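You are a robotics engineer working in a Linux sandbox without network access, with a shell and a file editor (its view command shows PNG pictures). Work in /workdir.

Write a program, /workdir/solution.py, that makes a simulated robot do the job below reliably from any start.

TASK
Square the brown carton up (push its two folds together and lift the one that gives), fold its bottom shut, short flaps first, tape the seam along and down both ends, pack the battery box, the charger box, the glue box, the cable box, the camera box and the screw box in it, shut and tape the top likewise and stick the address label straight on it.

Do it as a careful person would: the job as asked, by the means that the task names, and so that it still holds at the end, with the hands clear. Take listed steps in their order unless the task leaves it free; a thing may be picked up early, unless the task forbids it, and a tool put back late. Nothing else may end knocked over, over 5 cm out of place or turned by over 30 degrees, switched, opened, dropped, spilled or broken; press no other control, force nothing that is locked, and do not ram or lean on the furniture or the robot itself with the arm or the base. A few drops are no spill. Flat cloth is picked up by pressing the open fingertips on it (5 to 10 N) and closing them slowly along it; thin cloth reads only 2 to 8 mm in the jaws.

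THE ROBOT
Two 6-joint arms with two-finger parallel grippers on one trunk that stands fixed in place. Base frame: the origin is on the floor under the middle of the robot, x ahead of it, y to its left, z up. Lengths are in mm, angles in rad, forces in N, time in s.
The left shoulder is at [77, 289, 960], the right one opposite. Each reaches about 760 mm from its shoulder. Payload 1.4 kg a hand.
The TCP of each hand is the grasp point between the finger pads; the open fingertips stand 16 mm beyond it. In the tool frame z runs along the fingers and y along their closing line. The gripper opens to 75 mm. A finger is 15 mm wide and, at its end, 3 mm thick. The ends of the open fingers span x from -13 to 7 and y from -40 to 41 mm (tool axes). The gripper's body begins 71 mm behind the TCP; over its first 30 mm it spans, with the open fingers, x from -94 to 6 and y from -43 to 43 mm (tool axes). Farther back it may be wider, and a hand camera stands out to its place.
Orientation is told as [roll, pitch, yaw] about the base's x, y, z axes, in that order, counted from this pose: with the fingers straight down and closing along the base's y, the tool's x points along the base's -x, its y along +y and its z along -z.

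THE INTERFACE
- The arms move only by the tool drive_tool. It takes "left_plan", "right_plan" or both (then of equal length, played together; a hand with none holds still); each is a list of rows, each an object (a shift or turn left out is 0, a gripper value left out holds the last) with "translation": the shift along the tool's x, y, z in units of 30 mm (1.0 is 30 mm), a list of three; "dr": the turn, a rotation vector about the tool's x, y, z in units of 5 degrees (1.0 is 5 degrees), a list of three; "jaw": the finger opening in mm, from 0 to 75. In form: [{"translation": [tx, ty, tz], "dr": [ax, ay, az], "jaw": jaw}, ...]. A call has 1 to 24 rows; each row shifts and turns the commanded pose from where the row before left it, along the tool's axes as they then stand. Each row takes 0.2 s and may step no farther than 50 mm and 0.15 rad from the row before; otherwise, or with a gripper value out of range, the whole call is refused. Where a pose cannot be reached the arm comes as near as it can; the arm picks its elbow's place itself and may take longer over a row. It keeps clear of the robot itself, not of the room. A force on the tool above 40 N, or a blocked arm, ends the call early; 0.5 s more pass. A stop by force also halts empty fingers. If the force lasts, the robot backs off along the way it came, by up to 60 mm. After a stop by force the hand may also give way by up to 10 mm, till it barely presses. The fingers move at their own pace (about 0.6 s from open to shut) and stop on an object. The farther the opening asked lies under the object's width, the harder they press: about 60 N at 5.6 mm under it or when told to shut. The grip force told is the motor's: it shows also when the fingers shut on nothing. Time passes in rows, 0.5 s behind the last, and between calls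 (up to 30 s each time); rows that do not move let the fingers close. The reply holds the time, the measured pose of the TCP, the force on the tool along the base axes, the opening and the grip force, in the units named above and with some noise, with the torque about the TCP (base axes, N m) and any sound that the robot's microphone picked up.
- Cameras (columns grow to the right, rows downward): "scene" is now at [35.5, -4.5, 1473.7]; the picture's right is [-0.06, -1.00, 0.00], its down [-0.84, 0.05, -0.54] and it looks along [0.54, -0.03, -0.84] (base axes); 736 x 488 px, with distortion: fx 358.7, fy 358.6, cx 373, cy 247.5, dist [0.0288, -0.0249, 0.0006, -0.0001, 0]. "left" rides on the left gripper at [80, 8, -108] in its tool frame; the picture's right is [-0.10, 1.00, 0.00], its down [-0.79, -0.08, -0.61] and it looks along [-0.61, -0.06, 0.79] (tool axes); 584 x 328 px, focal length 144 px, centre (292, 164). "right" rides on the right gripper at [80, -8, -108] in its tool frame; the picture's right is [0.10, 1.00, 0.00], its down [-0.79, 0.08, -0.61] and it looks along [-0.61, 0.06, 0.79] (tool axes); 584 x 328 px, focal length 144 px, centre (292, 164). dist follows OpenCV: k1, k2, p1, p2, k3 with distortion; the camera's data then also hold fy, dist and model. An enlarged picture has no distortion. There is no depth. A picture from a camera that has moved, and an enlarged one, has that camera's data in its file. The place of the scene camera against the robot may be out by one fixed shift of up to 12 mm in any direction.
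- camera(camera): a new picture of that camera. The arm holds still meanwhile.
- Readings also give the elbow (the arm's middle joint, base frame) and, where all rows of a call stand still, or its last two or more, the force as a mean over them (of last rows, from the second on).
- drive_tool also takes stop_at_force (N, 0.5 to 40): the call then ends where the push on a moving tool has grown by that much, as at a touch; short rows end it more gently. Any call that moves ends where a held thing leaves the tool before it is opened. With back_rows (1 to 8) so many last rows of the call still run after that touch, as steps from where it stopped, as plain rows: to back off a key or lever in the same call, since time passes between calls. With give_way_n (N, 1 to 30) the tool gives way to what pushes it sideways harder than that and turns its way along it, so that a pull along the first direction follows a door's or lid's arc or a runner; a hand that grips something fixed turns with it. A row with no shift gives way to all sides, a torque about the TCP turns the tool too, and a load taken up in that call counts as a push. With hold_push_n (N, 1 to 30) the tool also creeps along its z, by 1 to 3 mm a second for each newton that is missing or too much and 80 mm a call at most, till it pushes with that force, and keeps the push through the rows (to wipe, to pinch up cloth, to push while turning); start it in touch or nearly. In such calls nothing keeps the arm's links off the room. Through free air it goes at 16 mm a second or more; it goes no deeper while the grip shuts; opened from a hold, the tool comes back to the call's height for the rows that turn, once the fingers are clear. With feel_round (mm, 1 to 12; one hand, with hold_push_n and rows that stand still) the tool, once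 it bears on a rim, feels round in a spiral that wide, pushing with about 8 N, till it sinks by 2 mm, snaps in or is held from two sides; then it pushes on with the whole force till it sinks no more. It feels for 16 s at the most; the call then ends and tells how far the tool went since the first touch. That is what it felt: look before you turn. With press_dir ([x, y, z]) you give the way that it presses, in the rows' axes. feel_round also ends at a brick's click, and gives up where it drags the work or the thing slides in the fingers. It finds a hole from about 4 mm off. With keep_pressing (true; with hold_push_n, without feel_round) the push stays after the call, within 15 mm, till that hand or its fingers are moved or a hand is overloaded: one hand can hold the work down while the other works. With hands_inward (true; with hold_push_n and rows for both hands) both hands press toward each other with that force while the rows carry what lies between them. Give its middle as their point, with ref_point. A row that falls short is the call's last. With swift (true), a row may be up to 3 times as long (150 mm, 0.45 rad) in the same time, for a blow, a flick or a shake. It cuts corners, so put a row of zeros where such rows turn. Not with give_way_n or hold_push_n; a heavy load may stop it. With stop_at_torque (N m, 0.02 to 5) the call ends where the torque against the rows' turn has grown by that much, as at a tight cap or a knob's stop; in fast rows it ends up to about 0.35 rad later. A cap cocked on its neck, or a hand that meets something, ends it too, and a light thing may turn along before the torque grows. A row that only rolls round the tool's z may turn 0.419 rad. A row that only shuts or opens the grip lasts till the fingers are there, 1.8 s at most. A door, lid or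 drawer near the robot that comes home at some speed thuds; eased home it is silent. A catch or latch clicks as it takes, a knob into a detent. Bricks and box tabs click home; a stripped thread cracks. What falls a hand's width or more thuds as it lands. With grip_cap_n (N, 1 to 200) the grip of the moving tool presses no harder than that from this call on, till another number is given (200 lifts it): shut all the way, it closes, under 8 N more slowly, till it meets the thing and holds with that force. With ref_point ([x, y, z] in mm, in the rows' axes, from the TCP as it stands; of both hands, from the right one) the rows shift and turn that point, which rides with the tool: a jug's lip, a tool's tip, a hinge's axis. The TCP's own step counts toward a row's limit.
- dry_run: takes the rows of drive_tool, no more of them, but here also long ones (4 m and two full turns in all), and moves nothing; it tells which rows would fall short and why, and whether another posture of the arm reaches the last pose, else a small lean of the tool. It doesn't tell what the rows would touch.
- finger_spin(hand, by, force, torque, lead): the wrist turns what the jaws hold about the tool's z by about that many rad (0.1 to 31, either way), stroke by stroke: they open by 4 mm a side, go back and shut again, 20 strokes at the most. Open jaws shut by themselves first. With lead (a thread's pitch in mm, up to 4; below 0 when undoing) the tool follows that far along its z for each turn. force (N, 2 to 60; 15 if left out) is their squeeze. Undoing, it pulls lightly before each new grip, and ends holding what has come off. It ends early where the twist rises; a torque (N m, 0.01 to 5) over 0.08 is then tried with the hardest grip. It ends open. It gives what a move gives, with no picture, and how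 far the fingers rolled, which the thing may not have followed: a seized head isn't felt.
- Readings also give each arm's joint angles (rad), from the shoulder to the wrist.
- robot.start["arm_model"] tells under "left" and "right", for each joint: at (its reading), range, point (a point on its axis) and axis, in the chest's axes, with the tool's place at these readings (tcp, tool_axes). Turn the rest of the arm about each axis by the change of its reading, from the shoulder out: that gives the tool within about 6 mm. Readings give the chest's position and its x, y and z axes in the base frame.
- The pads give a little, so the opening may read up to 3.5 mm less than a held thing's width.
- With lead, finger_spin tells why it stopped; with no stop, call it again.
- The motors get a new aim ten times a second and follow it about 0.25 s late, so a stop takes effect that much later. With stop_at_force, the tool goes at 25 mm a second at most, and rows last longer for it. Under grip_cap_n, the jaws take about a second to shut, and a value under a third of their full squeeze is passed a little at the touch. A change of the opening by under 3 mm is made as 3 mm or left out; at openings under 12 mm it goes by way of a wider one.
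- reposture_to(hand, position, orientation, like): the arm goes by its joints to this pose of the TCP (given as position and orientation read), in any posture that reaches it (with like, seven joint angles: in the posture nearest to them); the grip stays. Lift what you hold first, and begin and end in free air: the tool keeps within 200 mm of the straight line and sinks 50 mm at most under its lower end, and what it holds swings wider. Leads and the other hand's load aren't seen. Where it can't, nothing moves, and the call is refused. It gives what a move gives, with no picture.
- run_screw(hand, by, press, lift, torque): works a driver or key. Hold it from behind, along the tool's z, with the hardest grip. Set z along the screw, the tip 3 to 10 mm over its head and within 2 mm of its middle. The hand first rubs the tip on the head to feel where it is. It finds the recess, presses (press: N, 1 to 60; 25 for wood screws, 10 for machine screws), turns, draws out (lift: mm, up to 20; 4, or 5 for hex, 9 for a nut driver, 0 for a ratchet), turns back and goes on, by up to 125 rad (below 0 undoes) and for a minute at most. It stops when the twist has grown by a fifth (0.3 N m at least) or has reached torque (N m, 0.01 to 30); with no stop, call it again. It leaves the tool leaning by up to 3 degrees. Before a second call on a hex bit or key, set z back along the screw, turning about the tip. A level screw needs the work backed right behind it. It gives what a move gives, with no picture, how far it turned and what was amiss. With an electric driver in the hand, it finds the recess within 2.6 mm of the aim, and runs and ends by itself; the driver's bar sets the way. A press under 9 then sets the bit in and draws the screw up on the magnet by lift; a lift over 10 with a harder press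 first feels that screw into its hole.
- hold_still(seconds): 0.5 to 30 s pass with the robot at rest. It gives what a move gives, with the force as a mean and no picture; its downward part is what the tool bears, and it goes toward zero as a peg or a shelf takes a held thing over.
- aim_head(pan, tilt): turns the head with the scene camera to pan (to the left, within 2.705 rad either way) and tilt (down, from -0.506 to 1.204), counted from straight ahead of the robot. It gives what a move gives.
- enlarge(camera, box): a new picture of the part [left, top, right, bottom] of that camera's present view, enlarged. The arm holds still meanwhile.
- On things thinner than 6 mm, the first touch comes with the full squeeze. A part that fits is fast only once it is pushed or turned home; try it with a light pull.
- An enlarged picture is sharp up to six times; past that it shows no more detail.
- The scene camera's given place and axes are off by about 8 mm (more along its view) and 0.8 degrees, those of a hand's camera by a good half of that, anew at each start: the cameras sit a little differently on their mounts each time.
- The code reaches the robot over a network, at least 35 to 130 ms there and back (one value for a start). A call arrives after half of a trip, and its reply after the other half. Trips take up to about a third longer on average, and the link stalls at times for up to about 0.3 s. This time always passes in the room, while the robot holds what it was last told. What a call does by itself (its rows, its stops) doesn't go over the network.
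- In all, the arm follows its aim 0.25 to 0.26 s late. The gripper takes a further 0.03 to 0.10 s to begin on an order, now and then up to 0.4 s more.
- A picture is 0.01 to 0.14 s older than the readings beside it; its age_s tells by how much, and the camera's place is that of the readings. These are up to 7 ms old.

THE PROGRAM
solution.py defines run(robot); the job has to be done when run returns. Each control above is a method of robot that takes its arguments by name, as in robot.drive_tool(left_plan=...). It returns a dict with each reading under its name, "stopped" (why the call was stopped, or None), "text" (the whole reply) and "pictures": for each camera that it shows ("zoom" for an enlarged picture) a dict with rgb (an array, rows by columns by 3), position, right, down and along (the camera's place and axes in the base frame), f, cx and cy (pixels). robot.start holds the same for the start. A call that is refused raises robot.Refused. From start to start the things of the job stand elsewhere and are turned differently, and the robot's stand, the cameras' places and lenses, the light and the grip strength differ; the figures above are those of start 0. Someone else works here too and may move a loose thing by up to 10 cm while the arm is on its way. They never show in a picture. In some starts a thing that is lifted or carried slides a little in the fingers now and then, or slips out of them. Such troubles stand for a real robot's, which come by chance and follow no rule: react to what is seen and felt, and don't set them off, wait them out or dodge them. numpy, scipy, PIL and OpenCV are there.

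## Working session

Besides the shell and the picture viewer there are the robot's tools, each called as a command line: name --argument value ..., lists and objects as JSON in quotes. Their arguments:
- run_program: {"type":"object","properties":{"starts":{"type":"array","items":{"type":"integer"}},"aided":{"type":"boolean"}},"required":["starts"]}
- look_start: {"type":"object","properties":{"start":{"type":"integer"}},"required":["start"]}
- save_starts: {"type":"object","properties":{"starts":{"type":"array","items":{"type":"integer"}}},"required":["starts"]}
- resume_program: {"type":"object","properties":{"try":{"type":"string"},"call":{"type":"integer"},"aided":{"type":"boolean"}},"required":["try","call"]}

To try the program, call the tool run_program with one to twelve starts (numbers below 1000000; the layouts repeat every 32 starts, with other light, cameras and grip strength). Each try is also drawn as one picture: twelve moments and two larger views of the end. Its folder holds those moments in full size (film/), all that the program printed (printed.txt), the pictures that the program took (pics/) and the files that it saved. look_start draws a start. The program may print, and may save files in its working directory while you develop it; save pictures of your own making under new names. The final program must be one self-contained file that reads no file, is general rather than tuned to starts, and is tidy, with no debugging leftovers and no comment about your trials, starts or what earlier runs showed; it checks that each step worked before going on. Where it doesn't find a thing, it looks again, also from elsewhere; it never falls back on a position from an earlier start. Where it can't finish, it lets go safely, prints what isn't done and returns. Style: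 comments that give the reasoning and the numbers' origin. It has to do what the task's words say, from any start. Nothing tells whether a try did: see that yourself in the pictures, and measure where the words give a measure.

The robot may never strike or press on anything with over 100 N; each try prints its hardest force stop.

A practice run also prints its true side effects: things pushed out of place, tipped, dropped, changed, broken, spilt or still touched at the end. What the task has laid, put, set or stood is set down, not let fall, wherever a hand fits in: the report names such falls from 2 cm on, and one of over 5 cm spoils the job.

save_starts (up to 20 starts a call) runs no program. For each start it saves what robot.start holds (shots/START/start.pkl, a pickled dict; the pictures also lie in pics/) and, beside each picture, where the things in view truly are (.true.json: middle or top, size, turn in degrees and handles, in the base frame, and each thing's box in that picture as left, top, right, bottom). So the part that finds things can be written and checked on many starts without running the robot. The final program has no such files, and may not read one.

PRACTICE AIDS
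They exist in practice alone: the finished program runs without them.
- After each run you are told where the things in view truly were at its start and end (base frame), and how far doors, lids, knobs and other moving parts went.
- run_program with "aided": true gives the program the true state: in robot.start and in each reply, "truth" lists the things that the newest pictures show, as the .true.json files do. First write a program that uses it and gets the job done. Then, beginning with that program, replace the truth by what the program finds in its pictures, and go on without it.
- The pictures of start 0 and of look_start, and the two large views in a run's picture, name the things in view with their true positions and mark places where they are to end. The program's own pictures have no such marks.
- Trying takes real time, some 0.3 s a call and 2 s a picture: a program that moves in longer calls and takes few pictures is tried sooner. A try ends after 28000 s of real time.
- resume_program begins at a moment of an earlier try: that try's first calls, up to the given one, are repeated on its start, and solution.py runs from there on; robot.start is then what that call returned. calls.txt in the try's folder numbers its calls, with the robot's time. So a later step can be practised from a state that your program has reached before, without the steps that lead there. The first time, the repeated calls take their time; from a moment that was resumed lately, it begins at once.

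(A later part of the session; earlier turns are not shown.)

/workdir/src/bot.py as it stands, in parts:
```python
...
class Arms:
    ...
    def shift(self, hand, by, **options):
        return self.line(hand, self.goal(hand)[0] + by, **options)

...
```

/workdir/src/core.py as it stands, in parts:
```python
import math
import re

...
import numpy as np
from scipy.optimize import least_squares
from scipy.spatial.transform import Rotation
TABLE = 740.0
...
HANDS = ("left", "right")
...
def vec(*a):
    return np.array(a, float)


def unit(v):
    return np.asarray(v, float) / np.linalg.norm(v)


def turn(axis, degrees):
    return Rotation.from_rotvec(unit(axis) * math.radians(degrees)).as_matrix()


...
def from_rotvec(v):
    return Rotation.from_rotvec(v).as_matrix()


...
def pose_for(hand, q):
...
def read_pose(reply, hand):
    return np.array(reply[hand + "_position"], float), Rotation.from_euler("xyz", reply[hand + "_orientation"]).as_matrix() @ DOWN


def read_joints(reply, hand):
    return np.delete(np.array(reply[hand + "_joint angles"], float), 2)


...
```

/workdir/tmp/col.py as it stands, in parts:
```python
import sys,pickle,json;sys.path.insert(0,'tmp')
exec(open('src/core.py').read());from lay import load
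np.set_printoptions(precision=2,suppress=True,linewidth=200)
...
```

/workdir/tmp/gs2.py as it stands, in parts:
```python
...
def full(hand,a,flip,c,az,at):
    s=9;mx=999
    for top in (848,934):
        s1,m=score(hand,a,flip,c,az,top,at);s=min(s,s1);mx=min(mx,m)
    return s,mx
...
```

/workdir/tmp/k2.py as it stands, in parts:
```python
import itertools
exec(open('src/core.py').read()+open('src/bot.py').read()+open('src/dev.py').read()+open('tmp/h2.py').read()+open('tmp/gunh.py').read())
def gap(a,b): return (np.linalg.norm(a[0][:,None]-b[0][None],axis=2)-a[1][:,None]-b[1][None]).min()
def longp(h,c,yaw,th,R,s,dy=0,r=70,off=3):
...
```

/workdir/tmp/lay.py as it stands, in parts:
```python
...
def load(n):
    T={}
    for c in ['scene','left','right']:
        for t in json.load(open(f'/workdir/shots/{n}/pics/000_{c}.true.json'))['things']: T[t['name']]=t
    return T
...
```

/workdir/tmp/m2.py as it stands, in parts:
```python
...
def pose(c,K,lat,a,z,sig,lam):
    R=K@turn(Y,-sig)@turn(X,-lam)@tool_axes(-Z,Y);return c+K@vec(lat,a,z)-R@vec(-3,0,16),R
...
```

```bash
cd /workdir; python3 - <<'EOF'
import pickle,numpy as np,cv2
ims=[]
for n in (20,7,26,19,18):
    D=pickle.load(open(f'runs/060_start{n}/views.pkl','rb'))
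    ims.append(cv2.resize(D[0][1]['pictures']['scene']['rgb'],(490,325),interpolation=cv2.INTER_AREA))
    print(n,[(t['name'],t['centre'],t['yaw'],t.get('size')) for t in D[0][1]['truth'] if 'carton' not in t['name'] and 'box' not in t['name'] and 'label' not in t['name']])
ims.append(cv2.resize(D[3][1]['pictures']['zoom']['rgb'],(490,325),interpolation=cv2.INTER_AREA))
print(D[3][1]['pictures']['zoom']['rgb'].shape,{k:v for k,v in D[3][1]['pictures']['zoom'].items() if k!='rgb'},D[4][1].keys())
top=np.vstack([np.hstack(ims[:3]),np.hstack(ims[3:])])
hs=[cv2.resize(d[1]['pictures'][d[0]]['rgb'],(245,138),interpolation=cv2.INTER_AREA) for d in D[4:]]
hs=hs[:11]+[hs[0]*0]+hs[11:]+[hs[0]*0]
cv2.imwrite('tmp/t.png',np.vstack([top]+[np.hstack(hs[i:i+6]) for i in range(0,24,6)])[:,:,::-1])
EOF
```

```text
20 []
7 []
26 [('red tape gun', [399.0, -623.0, 769.0], 5.0, [307.0, 125.0, 58.0])]
19 []
18 [('red tape gun', [439.0, -684.0, 769.0], -2.0, [307.0, 125.0, 58.0])]
(486, 736, 3) {'position': array([  34.9,  -12.3, 1473.9]), 'right': array([-0.1504, -0.9886,  0.    ]), 'down': array([-0.8317,  0.1265, -0.5407]), 'along': array([ 0.5345, -0.0813, -0.8412]), 'f': 788.2, 'cx': -151.9, 'cy': 238.9, 'age_s': 0.036} dict_keys(['stopped', 'taken', 'truth', 'pictures'])
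```

View /workdir/tmp/t.png

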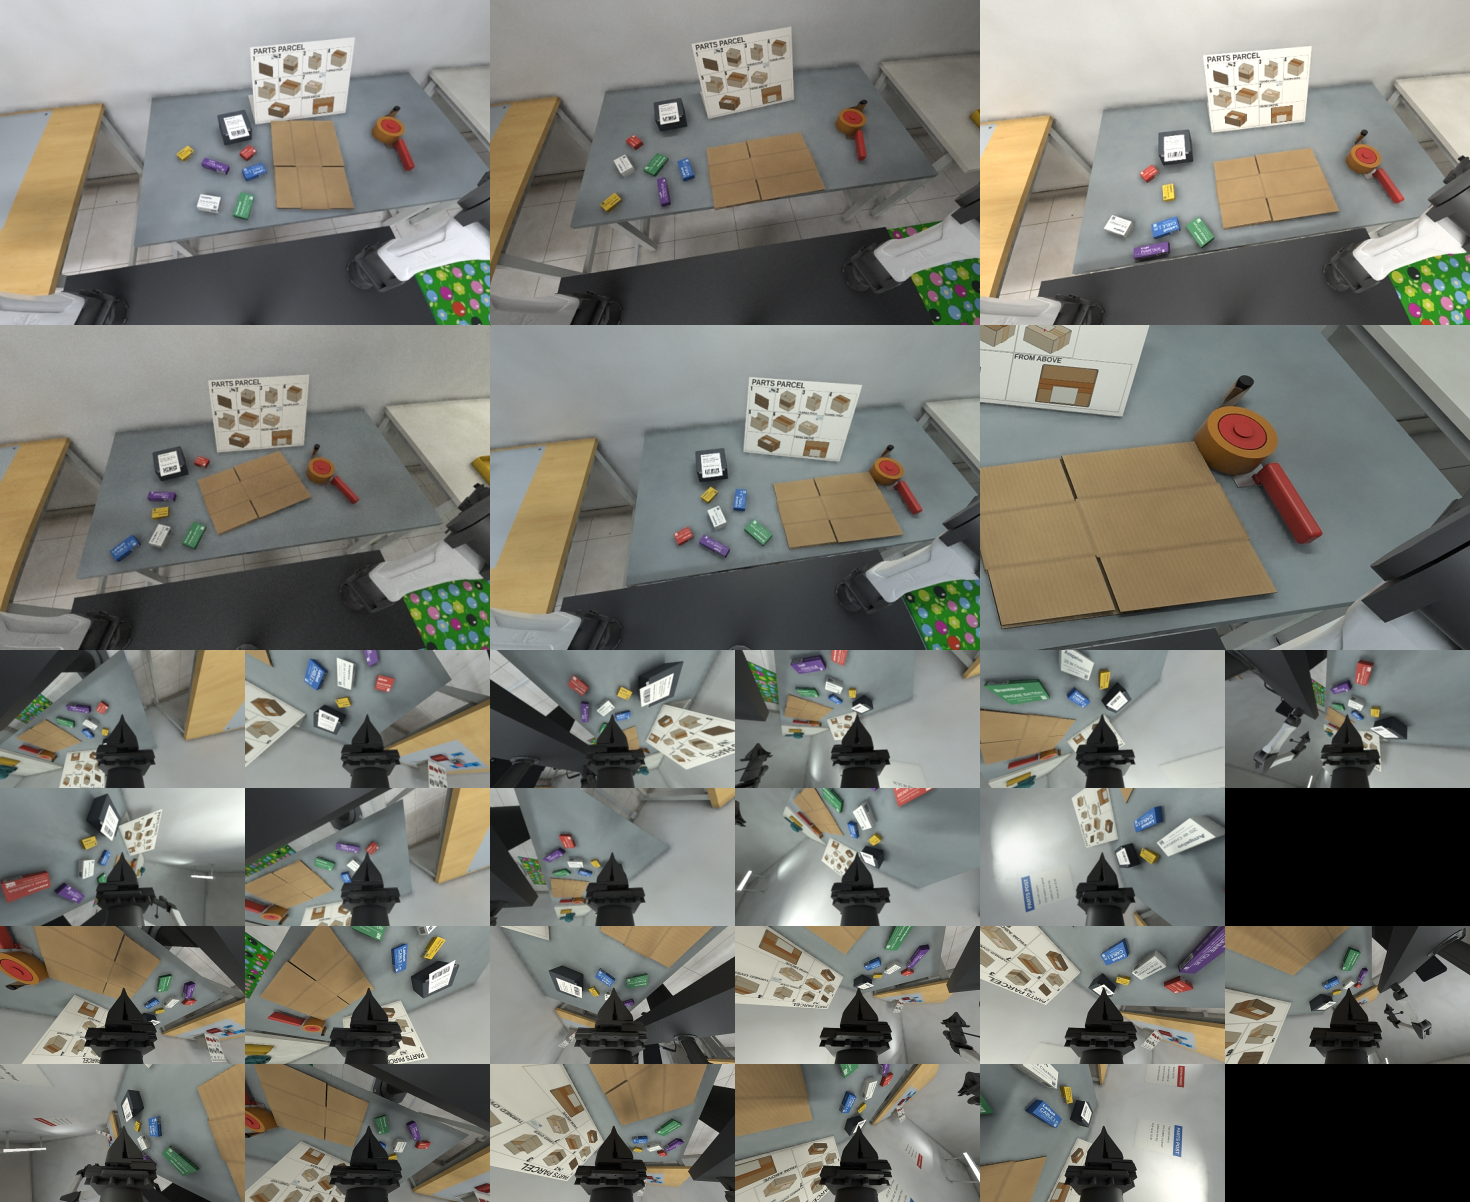

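```bash
cd /workdir && python3 - <<'EOF'
s=open('src/core.py').read()
s=s.replace('''def turn(axis, degrees):
    return Rotation.from_rotvec(unit(axis) * math.radians(degrees)).as_matrix()
''','''def sin(degrees):
    return math.sin(math.radians(degrees))


def cos(degrees):
    return math.cos(math.radians(degrees))


def heading(v):
    return math.degrees(math.atan2(v[1], v[0]))


def turn(axis, degrees):
    return from_rotvec(axis * math.radians(degrees))
''')
s=s.replace("    return Rotation.from_rotvec(v).as_matrix()","    return cv2.Rodrigues(np.asarray(v, float))[0]")
s=s.replace("import math\n","import itertools\nimport math\n")
open('src/core.py','w').write(s)
EOF
cat > src/things.py <<'EOF'


# ---------------------------------------------------------------- the things' shapes

CORNERS = np.array(list(itertools.product((0, 1), repeat=3)), float)
# Length, width and height, in the order of packing.
BOXES = {"battery": (88, 52, 18), "charger": (72, 46, 34), "glue": (104, 30, 26),
         "cable": (84, 44, 24), "camera": (56, 42, 22), "screw": (58, 38, 20)}
# The carton: half its inner length and width, half a wall's height, flap length and card thickness.
HALF_LONG, HALF_WIDE, HALF_HIGH, FLAP, CARD = 120.0, 85.0, 51.0, 86.0, 3.6
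LABEL, LABEL_HEIGHT = (114.0, 76.0), 815.0
# The tape gun, seen from above with the handle toward -x, from the middle of its bounding box.
ROLL, ROLL_RADIUS, ROLLER, ROLLER_RADIUS, HANDLE_Y = vec(33.5, 8, 0), 54.0, vec(141.5, -50.5, 0), 12.0, -18.0
GUN_HEIGHT, GUN_WEIGHT = TABLE + 29, 4.4


def block(low, high):
    return np.asarray(low, float) + CORNERS * np.subtract(high, low)


def on_table(state, height):
    """The pose of a thing whose state begins with x, y and yaw."""
    return vec(state[0], state[1], height), turn(Z, state[2])


def placed(parts, pose):
    return [part @ pose[1].T + pose[0] for part in parts]


def box_shape(name, state):
    """The white box shows against the table by its bright top alone, the others by their colour."""
    length, width, height = BOXES[name]
    part = block((-length / 2, -width / 2, height if name == "charger" else 0), (length / 2, width / 2, height))
    return [(name, p) for p in placed([part], on_table(state, TABLE))]


def label_shape(state, height=LABEL_HEIGHT):
    half = vec(*LABEL, 0) / 2
    return [("label", p) for p in placed([block(-half, half)], on_table(state, height))]


def gun_shape(pose):
    rim = np.array([ROLL + vec(ROLL_RADIUS * cos(a), ROLL_RADIUS * sin(a), z) for a in range(0, 360, 12) for z in (-23, 25)])
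    handle = block((-152, HANDLE_Y - 10, -24), (-35, HANDLE_Y + 10, 24))
    return list(zip(("tape", "handle"), placed([rim, handle], pose)))


def carton_shape(state, tipped):
    """The state is x, y, yaw, the angle of the walls (0 flat, 90 square) and the flaps' angles (0 open,
    90 shut): left, back, right and front at the bottom, then at the top. The carton begins lying on its
    front wall, bottom toward -x, and has been tipped away from the robot so many times."""
    lean = 2 * HALF_WIDE * vec(0, -cos(state[3]), sin(state[3]))
    hinges = [vec(0, HALF_LONG, -HALF_WIDE), vec(0, HALF_LONG, -HALF_WIDE) + lean,
              vec(0, -HALF_LONG, -HALF_WIDE) + lean, vec(0, -HALF_LONG, -HALF_WIDE)]
    parts = []
    for side in range(4):
        start, run = hinges[side], hinges[(side + 1) % 4] - hinges[side]
        along = unit(run)
        out, high = np.cross(along, X), HALF_HIGH - (4 if side % 2 == 0 else 0)
        parts.append(start - high * X + CORNERS @ [2 * high * X, run, CARD * out])
        for end, angle in ((-1, state[4 + side]), (1, state[8 + side])):
            edge, face = end * cos(angle) * X - sin(angle) * out, end * sin(angle) * X + cos(angle) * out
            root = start + 3 * along + end * high * X + CARD / 2 * (out - face)
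            parts.append(root + CORNERS @ [FLAP * edge, run - 6 * along, CARD * face])
    middle, K = on_table(state, carton_middle(tipped))
    return [("card", p) for p in placed(parts, (middle, K @ turn(Y, 90 * tipped)))]


def carton_middle(tipped):
    """Height of the walls' middle: on a long wall, on the open top flaps, on the other wall, on the bottom."""
    return TABLE + (HALF_WIDE + CARD, HALF_HIGH + FLAP - 1, HALF_WIDE + CARD, HALF_HIGH + 1.5)[tipped]
EOF
cat > src/see.py <<'EOF'


# ---------------------------------------------------------------- seeing

# Share of red and of blue in each material, after dividing by the table's grey; that takes out the
# camera's colour cast and the light. The white things are told by their brightness instead.
TINTS = {"card": (0.29, -0.29), "battery": (-0.19, -0.08), "glue": (0.03, 0.23), "cable": (-0.33, 0.39),
         "camera": (0.68, -0.37), "screw": (0.43, -0.58), "handle": (0.85, -0.45), "tape": (0.62, -0.6)}

# How large the unknown errors may be (mm, degrees). The scene camera: shift and turn. An arm: the zeros
# of its joints and a shift. A hand's camera: shift and turn on its mount.
ERRORS = {"scene": vec(12, 12, 12, 0.8, 0.8, 0.8),
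          **{hand: vec(1, 1, 1, 4, 2, 2, 15, 15, 15) for hand in HANDS},
          **{hand + " camera": vec(3, 3, 3, 0.4, 0.4, 0.4) for hand in HANDS}}


def true_pose(hand, q, error):
    p, R = pose_for(hand, q + np.radians(error[:6]))
    return p + error[6:], R


def moved(pose, error):
    """A pose shifted and turned along its own axes."""
    return pose[0] + pose[1] @ error[:3], pose[1] @ from_rotvec(np.radians(error[3:]))


def lookup(image, pixels):
    """The image between its pixels (whose middles lie at half numbers); NaN outside."""
    flat = (pixels.reshape(-1, pixels.shape[-2], 2) - 0.5).astype(np.float32)
    found = cv2.remap(image, flat[..., 0], flat[..., 1], cv2.INTER_LINEAR, borderValue=(np.nan,) * 4)
    return found.reshape(pixels.shape[:-1] + image.shape[2:])


class View:
    """One picture, and where things fall in it. world holds the states of things and the errors."""

    def __init__(self, picture, camera, reading):
        self.name, self.rgb = camera, picture["rgb"].astype(np.float32)
        self.pose = np.array(picture["position"]), np.column_stack([picture[k] for k in ("right", "down", "along")])
        self.focal, self.centre = vec(picture["f"], picture.get("fy", picture["f"])), vec(picture["cx"], picture["cy"])
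        self.dist = picture.get("dist", np.zeros(5))
        if camera in HANDS:
            self.q = read_joints(reading, camera)
            p, R = read_pose(reading, camera)
            self.mount = R.T @ (self.pose[0] - p), R.T @ self.pose[1]

    def camera(self, world):
        if self.name not in HANDS:
            return moved(self.pose, world["scene"])
        p, R = true_pose(self.name, self.q, world[self.name])
        return moved((p + R @ self.mount[0], R @ self.mount[1]), world[self.name + " camera"])

    def pixels(self, points, world):
        """NaN for points behind the lens."""
        p, axes = self.camera(world)
        seen = (points - p) @ axes
        flat = seen[..., :2] / np.where(seen[..., 2:] > 15, seen[..., 2:], np.nan)
        k1, k2, p1, p2, k3 = self.dist
        r2 = np.minimum((flat ** 2).sum(-1, keepdims=True), 2.0)
        skew = 2 * (flat @ vec(p2, p1))[..., None] * flat + r2 * vec(p2, p1)
        return (flat * (1 + r2 * (k1 + r2 * (k2 + r2 * k3))) + skew) * self.focal + self.centre

    def table_grey(self, world):
        """The commonest colour among the nearly neutral ones where the table must be."""
        spots = np.array([[(x, y, TABLE) for x in range(360, 700, 8)] for y in range(-560, 320, 8)])
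        colours = lookup(self.rgb, np.nan_to_num(self.pixels(spots, world), nan=-9)).reshape(-1, 3)
        colours = colours[np.ptp(colours, axis=1) < 0.25 * colours.mean(1)]
        grey = np.median(colours, axis=0)
        return np.median(colours[np.abs(colours / grey - 1).max(1) < 0.3], axis=0)

    def balance(self, grey):
        relative = cv2.GaussianBlur(self.rgb, (0, 0), 0.6) / grey.astype(np.float32)
        self.light = relative.mean(2)
        self.tint = (relative[..., ::2] - self.light[..., None]) / (self.light[..., None] + 0.02)
        self.matches = {}

    def match(self, material):
        """1 where the picture has that material's colour, 0 on the table; NaN on the black gripper."""
        if material not in self.matches:
            if material in TINTS:
                tint = np.float32(TINTS[material])
                like = np.clip(1 - np.linalg.norm(self.tint - tint, axis=2) / np.linalg.norm(tint), 0, 0.8) / 0.8
                like[self.light < 0.27] = np.nan
            else:
                like = np.clip((self.light - 1.1) / 0.45, 0, 1) * (np.linalg.norm(self.tint, axis=2) < 0.2)
            self.matches[material] = like.astype(np.float32)
        return self.matches[material]

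    def outline(self, shape, world):
        """Points on the silhouette of a shape made of convex parts: their weights on the shape's corners,
        their pixels, the outward normals and the part that each belongs to."""
        corners = self.pixels(np.vstack([points for _, points in shape]), world)
        cover, rows, first = np.zeros(self.rgb.shape[:2], np.uint8), [], 0
        for part, (_, points) in enumerate(shape):
            own = corners[first:first + len(points)]
            if np.all(np.abs(own) < 5000):
                hull = first + cv2.convexHull(own.astype(np.float32), returnPoints=False)[:, 0]
                cv2.fillConvexPoly(cover, np.round((corners[hull] - 0.5) * 16).astype(np.int32), 1, shift=4)
                for a, b in zip(hull, np.roll(hull, -1)):
                    step = corners[b] - corners[a]
                    count = min(int(np.linalg.norm(step) / 3), 24)
                    rows += [(a, b, (k + 0.5) / count, *unit(vec(step[1], -step[0])), part) for k in range(count)]
            first += len(points)
        rows = np.array(rows).reshape(-1, 6)
        mix = np.eye(first)[rows[:, 0].astype(int)] * (1 - rows[:, 2:3]) + np.eye(first)[rows[:, 1].astype(int)] * rows[:, 2:3]
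        at, normal = self.pixels(mix @ np.vstack([points for _, points in shape]), world), rows[:, 3:5]
        free = lookup(cover.astype(np.float32), (at + 2.5 * normal)[None])[0] < 0.1 if len(rows) else np.zeros(0, bool)
        return mix[free], at[free], normal[free], rows[free, 5].astype(int)

    def contrast(self, shape, part, at, normal):
        """How much more like its part's material the picture is just inside each point than just outside."""
        found = np.full(at.shape[:-1], np.nan, np.float32)
        for material in {material for material, _ in shape}:
            own = np.array([shape[k][0] == material for k in part], bool)
            if own.any():
                image, here, across = self.match(material), at[:, own], normal[own]
                found[:, own] = sum(lookup(image, here - d * across) - lookup(image, here + d * across) for d in (0.7, 1.8)) / 2
        return found

    def edges(self, shape, world, play):
        """Where the silhouette truly is: shifted as a whole by up to play mm, then point by point across.
        Gives the corner weights, normals and pixels of the points found, and the share that was found."""
        mix, at, normal, part = self.outline(shape, world)
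        if len(at) < 8:
            return mix[:0], normal[:0], at[:0], 0.0
        p, axes = self.camera(world)
        reach_px = min(play * self.focal[0] / max((shape[0][1].mean(0) - p) @ axes[:, 2], 60), 90)
        if reach_px > 4:
            steps = np.linspace(-reach_px, reach_px, 2 * int(reach_px / 2) + 1)
            shifts, few = np.array(list(itertools.product(steps, steps))), slice(None, None, 1 + len(at) // 120)
            score = np.nan_to_num(self.contrast(shape, part[few], at[few] + shifts[:, None], normal[few])).mean(1)
            at = at + shifts[np.argmax(score * (1 - 0.15 * np.linalg.norm(shifts, axis=1) / reach_px))]
        across = np.arange(-1, 1.01, 1 / 12) * np.clip(reach_px / 2, 3, 12)
        strength = np.nan_to_num(self.contrast(shape, part, at + across[:, None, None] * normal, normal))
        best = strength.argmax(0)
        peak = np.maximum(strength - 0.6 * strength.max(0), 0) * (np.abs(across[:, None] - across[best]) < 2.5)
        good = (strength.max(0) > 0.3) & (best > 0) & (best < len(across) - 1)
        offset = (across @ peak)[good] / peak.sum(0)[good]
        return mix[good], normal[good], at[good] + offset[:, None] * normal[good], float(good.mean())


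def fit(world, views, shapes, free, plays):
    """Adjust the free entries of world, each within about the given spread, till the shapes' silhouettes lie
    on the pictures' edges; once for each of the narrowing plays. Gives the share of the outline found."""
    spread = np.concatenate([np.broadcast_to(free[key], world[key].shape) for key in free])
    expected = np.concatenate([world[key] * (key not in ERRORS) for key in free])
    state = np.concatenate([world[key] for key in free])
    cuts, loose = np.cumsum([len(world[key]) for key in free])[:-1], np.flatnonzero(spread)

    def misses(state):
        trial = {**world, **dict(zip(free, np.split(state, cuts)))}
        corners = np.vstack([points for shape in shapes for _, points in shape(trial)])
        return np.concatenate([((view.pixels(mix @ corners, trial) - at) * normal).sum(1)
                               for view, (mix, normal, at) in zip(views, targets)])

    for play in plays:
        found = [[view.edges(shape(world), world, play) for shape in shapes] for view in views]
        targets = [(block_diag(*[f[0] for f in row]), *(np.vstack([f[k] for f in row]) for k in (1, 2))) for row in found]
        for _ in range(3):
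            miss = np.nan_to_num(misses(state), nan=99.0)
            slopes = np.nan_to_num([(misses(state + np.eye(len(state))[k] * 0.01) - miss) * 100 * spread[k] for k in loose]).T
            # Neighbouring points err together, so each counts as if it were 3 px unsure; outliers fade out.
            weight = 1 / (1 + (miss / max(0.7, 2 * np.median(np.abs(miss)) if len(miss) else 0)) ** 2) / 3 ** 2
            slopes = np.where(miss[:, None] == 99.0, 0, slopes)
            pull = slopes.T @ (weight * miss) + (state - expected)[loose] / spread[loose]
            state[loose] -= spread[loose] * np.linalg.solve(slopes.T @ (weight[:, None] * slopes) + np.eye(len(loose)), pull)
        world.update(zip(free, np.split(state.copy(), cuts)))
    return float(np.mean([f[3] for row in found for f in row]) * np.mean(np.abs(miss) < 2)) if len(miss) else 0.0
EOF
sed -i 's/^from scipy.optimize import least_squares/from scipy.linalg import block_diag/' src/core.py
cat > tmp/v.py <<'EOF'
import pickle,time,sys
for f in ('core','things','see'): exec(open(f'/workdir/src/{f}.py').read())
np.set_printoptions(precision=1,suppress=True,linewidth=200)
def draw(view,shapes,world,s=2):
    im=cv2.resize(view.rgb[:,:,::-1].astype(np.uint8),None,fx=s,fy=s,interpolation=cv2.INTER_CUBIC)
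    for sh in shapes:
        for p in view.outline(sh(world),world)[1]: cv2.circle(im,(int(p[0]*s),int(p[1]*s)),1,(255,0,255),-1)
    return im
def loadviews(n):
    D=pickle.load(open(f'/workdir/runs/060_start{n}/views.pkl','rb'));T={}
    for _,r,_ in D:
        for t in r['truth']: T[t['name']]=t
    world={k:v*0 for k,v in ERRORS.items()}
    V=[View(r['pictures'][tag],'scene' if tag=='zoom' else tag,rd) for tag,r,rd in D]
    for cam in ('scene','left','right'):
        own=[v for v in V if v.name==cam];g=own[0].table_grey(world)
        for v in own: v.balance(g)
    true={b:vec(*T[b+' box']['centre'][:2],T[b+' box']['yaw']) for b in BOXES}
    t=T['brown carton inside'];yaw=t['yaw']+90;o=vec(*t['top'])+45*turn(Z,yaw)@X;true['carton']=vec(o[0],o[1],yaw,2,*[0]*8)
    t=T['address label'];true['label']=vec(*t['centre'][:2],t['yaw']+90)
    if 'red tape gun' in T: t=T['red tape gun'];true['gun']=vec(*t['centre'][:2],t['yaw'])
    return V,world,true
SHAPES={**{b:(lambda w,b=b:box_shape(b,w[b])) for b in BOXES},'carton':lambda w:carton_shape(w['carton'],0),'label':lambda w:label_shape(w['label']),'gun':lambda w:gun_shape(on_table(w['gun'],GUN_HEIGHT))}
EOF
cat > tmp/v1.py <<'EOF'
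exec(open('/workdir/tmp/v.py').read())
for n in (20,7,26,19,18):
    V,world,true=loadviews(n);world.update({k:v.copy() for k,v in true.items()})
    if n==18: print([v.table_grey(world).round() for v in V[:12]])
    S=[SHAPES[k] for k in true if k!='gun'];t=time.time()
    print(n,fit(world,V[:4],S,{'scene':ERRORS['scene']},(30,12,4,4)),world['scene'],time.time()-t)
    for k in true:
        w=dict(world);q=fit(w,V[:4],[SHAPES[k]],{k:np.r_[20,20,10,np.zeros(len(true[k])-3)]},(8,4));print('  ',k[:4],(w[k]-true[k])[:3],round(q,2),end='')
    print()
cv2.imwrite('tmp/t.png',np.hstack([draw(v,[SHAPES[k] for k in true],world,1) for v in (V[1],V[3])]))
EOF
python3 tmp/v1.py
```

```text
20 0.6964656765202768 [-0.2 -5.4  2.1 -0.7 -0.1 -0.1] 0.6374757289886475
   batt [ 1.4 -0.3 -0. ] 0.75   char [-0.2 -0.1 -0. ] 0.68   glue [-0.2 -0.4  0.3] 0.65   cabl [ 0.3 -0.3  0.5] 0.67   came [0.2 0.2 0.4] 0.69   scre [-0.2 -1.  -0.2] 0.46   cart [-0.5 -0.3  0.3] 0.96   labe [-0.   0.   0.5] 0.75
7 0.540817126366107 [-0.5  1.2 -5.4  0.1 -1.   0.2] 0.5501432418823242
   batt [ 0.4 -0.3  0.6] 0.43   char [-0.3 -0.3  0. ] 0.5   glue [ 0.5 -0.2 -0. ] 0.46   cabl [ 0.4 -0.3 -0.5] 0.5   came [ 0.8  0.8 -0.2] 0.45   scre [-0.2 -0.2 -0.6] 0.46   cart [-0.3  0.2  0.1] 0.99   labe [-0.1  0.1 -0.1] 0.5   gun [2.7 2.  0.2] 0.45
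26 0.4879805069532058 [  5.2  -5.6 -21.2  -0.1   0.4   0.1] 0.5036725997924805
   batt [-0.1 -0.9 -0.5] 0.42   char [-0.9 -0.6 -0.3] 0.47   glue [ 0.4 -0.7  0.6] 0.16   cabl [ 0.1 -0.7 -0.1] 0.42   came [ 0.3 -0.2  0. ] 0.43   scre [-0.  -0.1  0.7] 0.5   cart [-0.   0.1  0. ] 0.98   labe [ 0.1 -0.3  0.1] 0.5   gun [3.2 1.6 3.6] 0.53
19 0.5376272730737536 [  3.9 -10.1   3.5  -0.4  -0.   -0.1] 0.5227353572845459
   batt [ 0.7 -0.6 -0.3] 0.47   char [-0.  -0.3 -0.4] 0.5   glue [ 0.   0.3 -0.1] 0.44   cabl [-0.  -0.5 -0.2] 0.45   came [ 0.4 -0.1  0.4] 0.48   scre [0.2 0.2 0.5] 0.48   cart [-0.3  0.3  0.1] 0.99   labe [ 0.4 -0.1  0.4] 0.5   gun [3.4 2.3 3.1] 0.53
[array([123., 135., 136.], dtype=float32), array([121., 133., 134.], dtype=float32), array([131., 142., 143.], dtype=float32), array([136., 147., 147.], dtype=float32), array([129., 140., 138.], dtype=float32), array([125., 136., 135.], dtype=float32), array([137., 148., 147.], dtype=float32), array([135., 146., 144.], dtype=float32), array([136., 147., 146.], dtype=float32), array([127., 138., 137.], dtype=float32), array([132., 143., 142.], dtype=float32), array([131., 142., 142.], dtype=float32)]
18 0.6788165356714572 [ 5.3 -2.1 -7.7 -0.5 -0.9 -0.1] 0.6421511173248291
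   batt [ 0.1 -0.5  0.4] 0.67   char [-0.3 -0.1  0.5] 0.75   glue [ 1.2 -1.   0. ] 0.72   cabl [0.3 0.2 0.1] 0.75   came [-0.4  0.3 -0.2] 0.45   scre [ 1.  -0.1  0.8] 0.66   cart [ 0.1 -0.  -0.2] 0.7   labe [-0.6  0.3  0.5] 0.75   gun [5.2 1.2 4.3] 0.49
```

View /workdir/tmp/t.png

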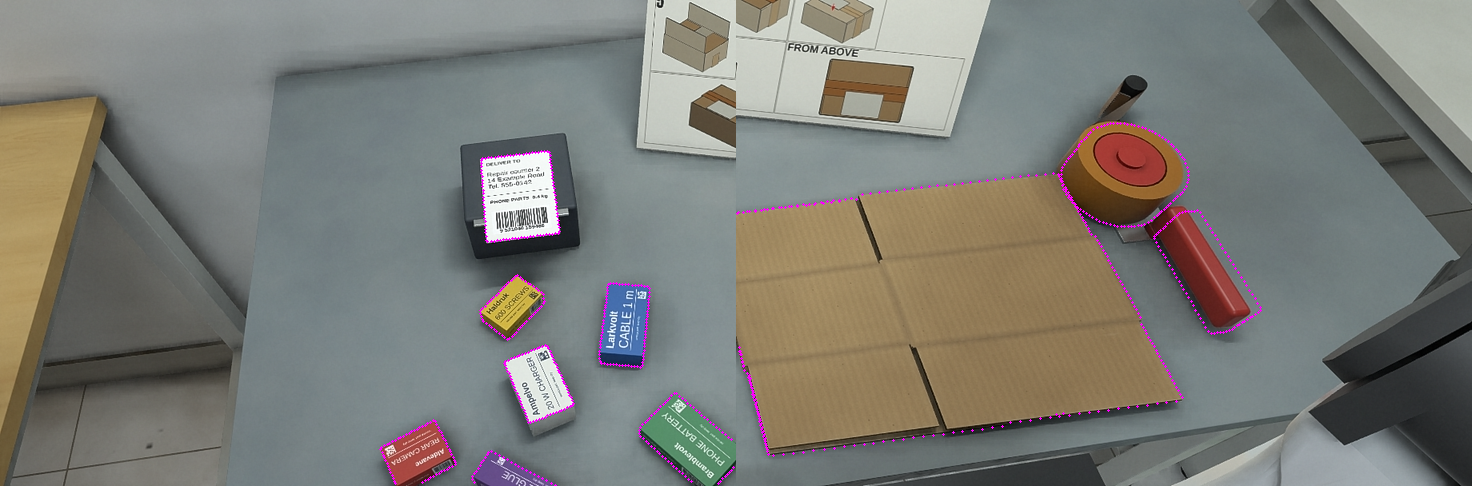

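```bash
cd /workdir && ls
```

```text
build.sh
chk.sh
pics
rchk.sh
res.sh
runs
shots
solution.py
src
start0
tmp
```

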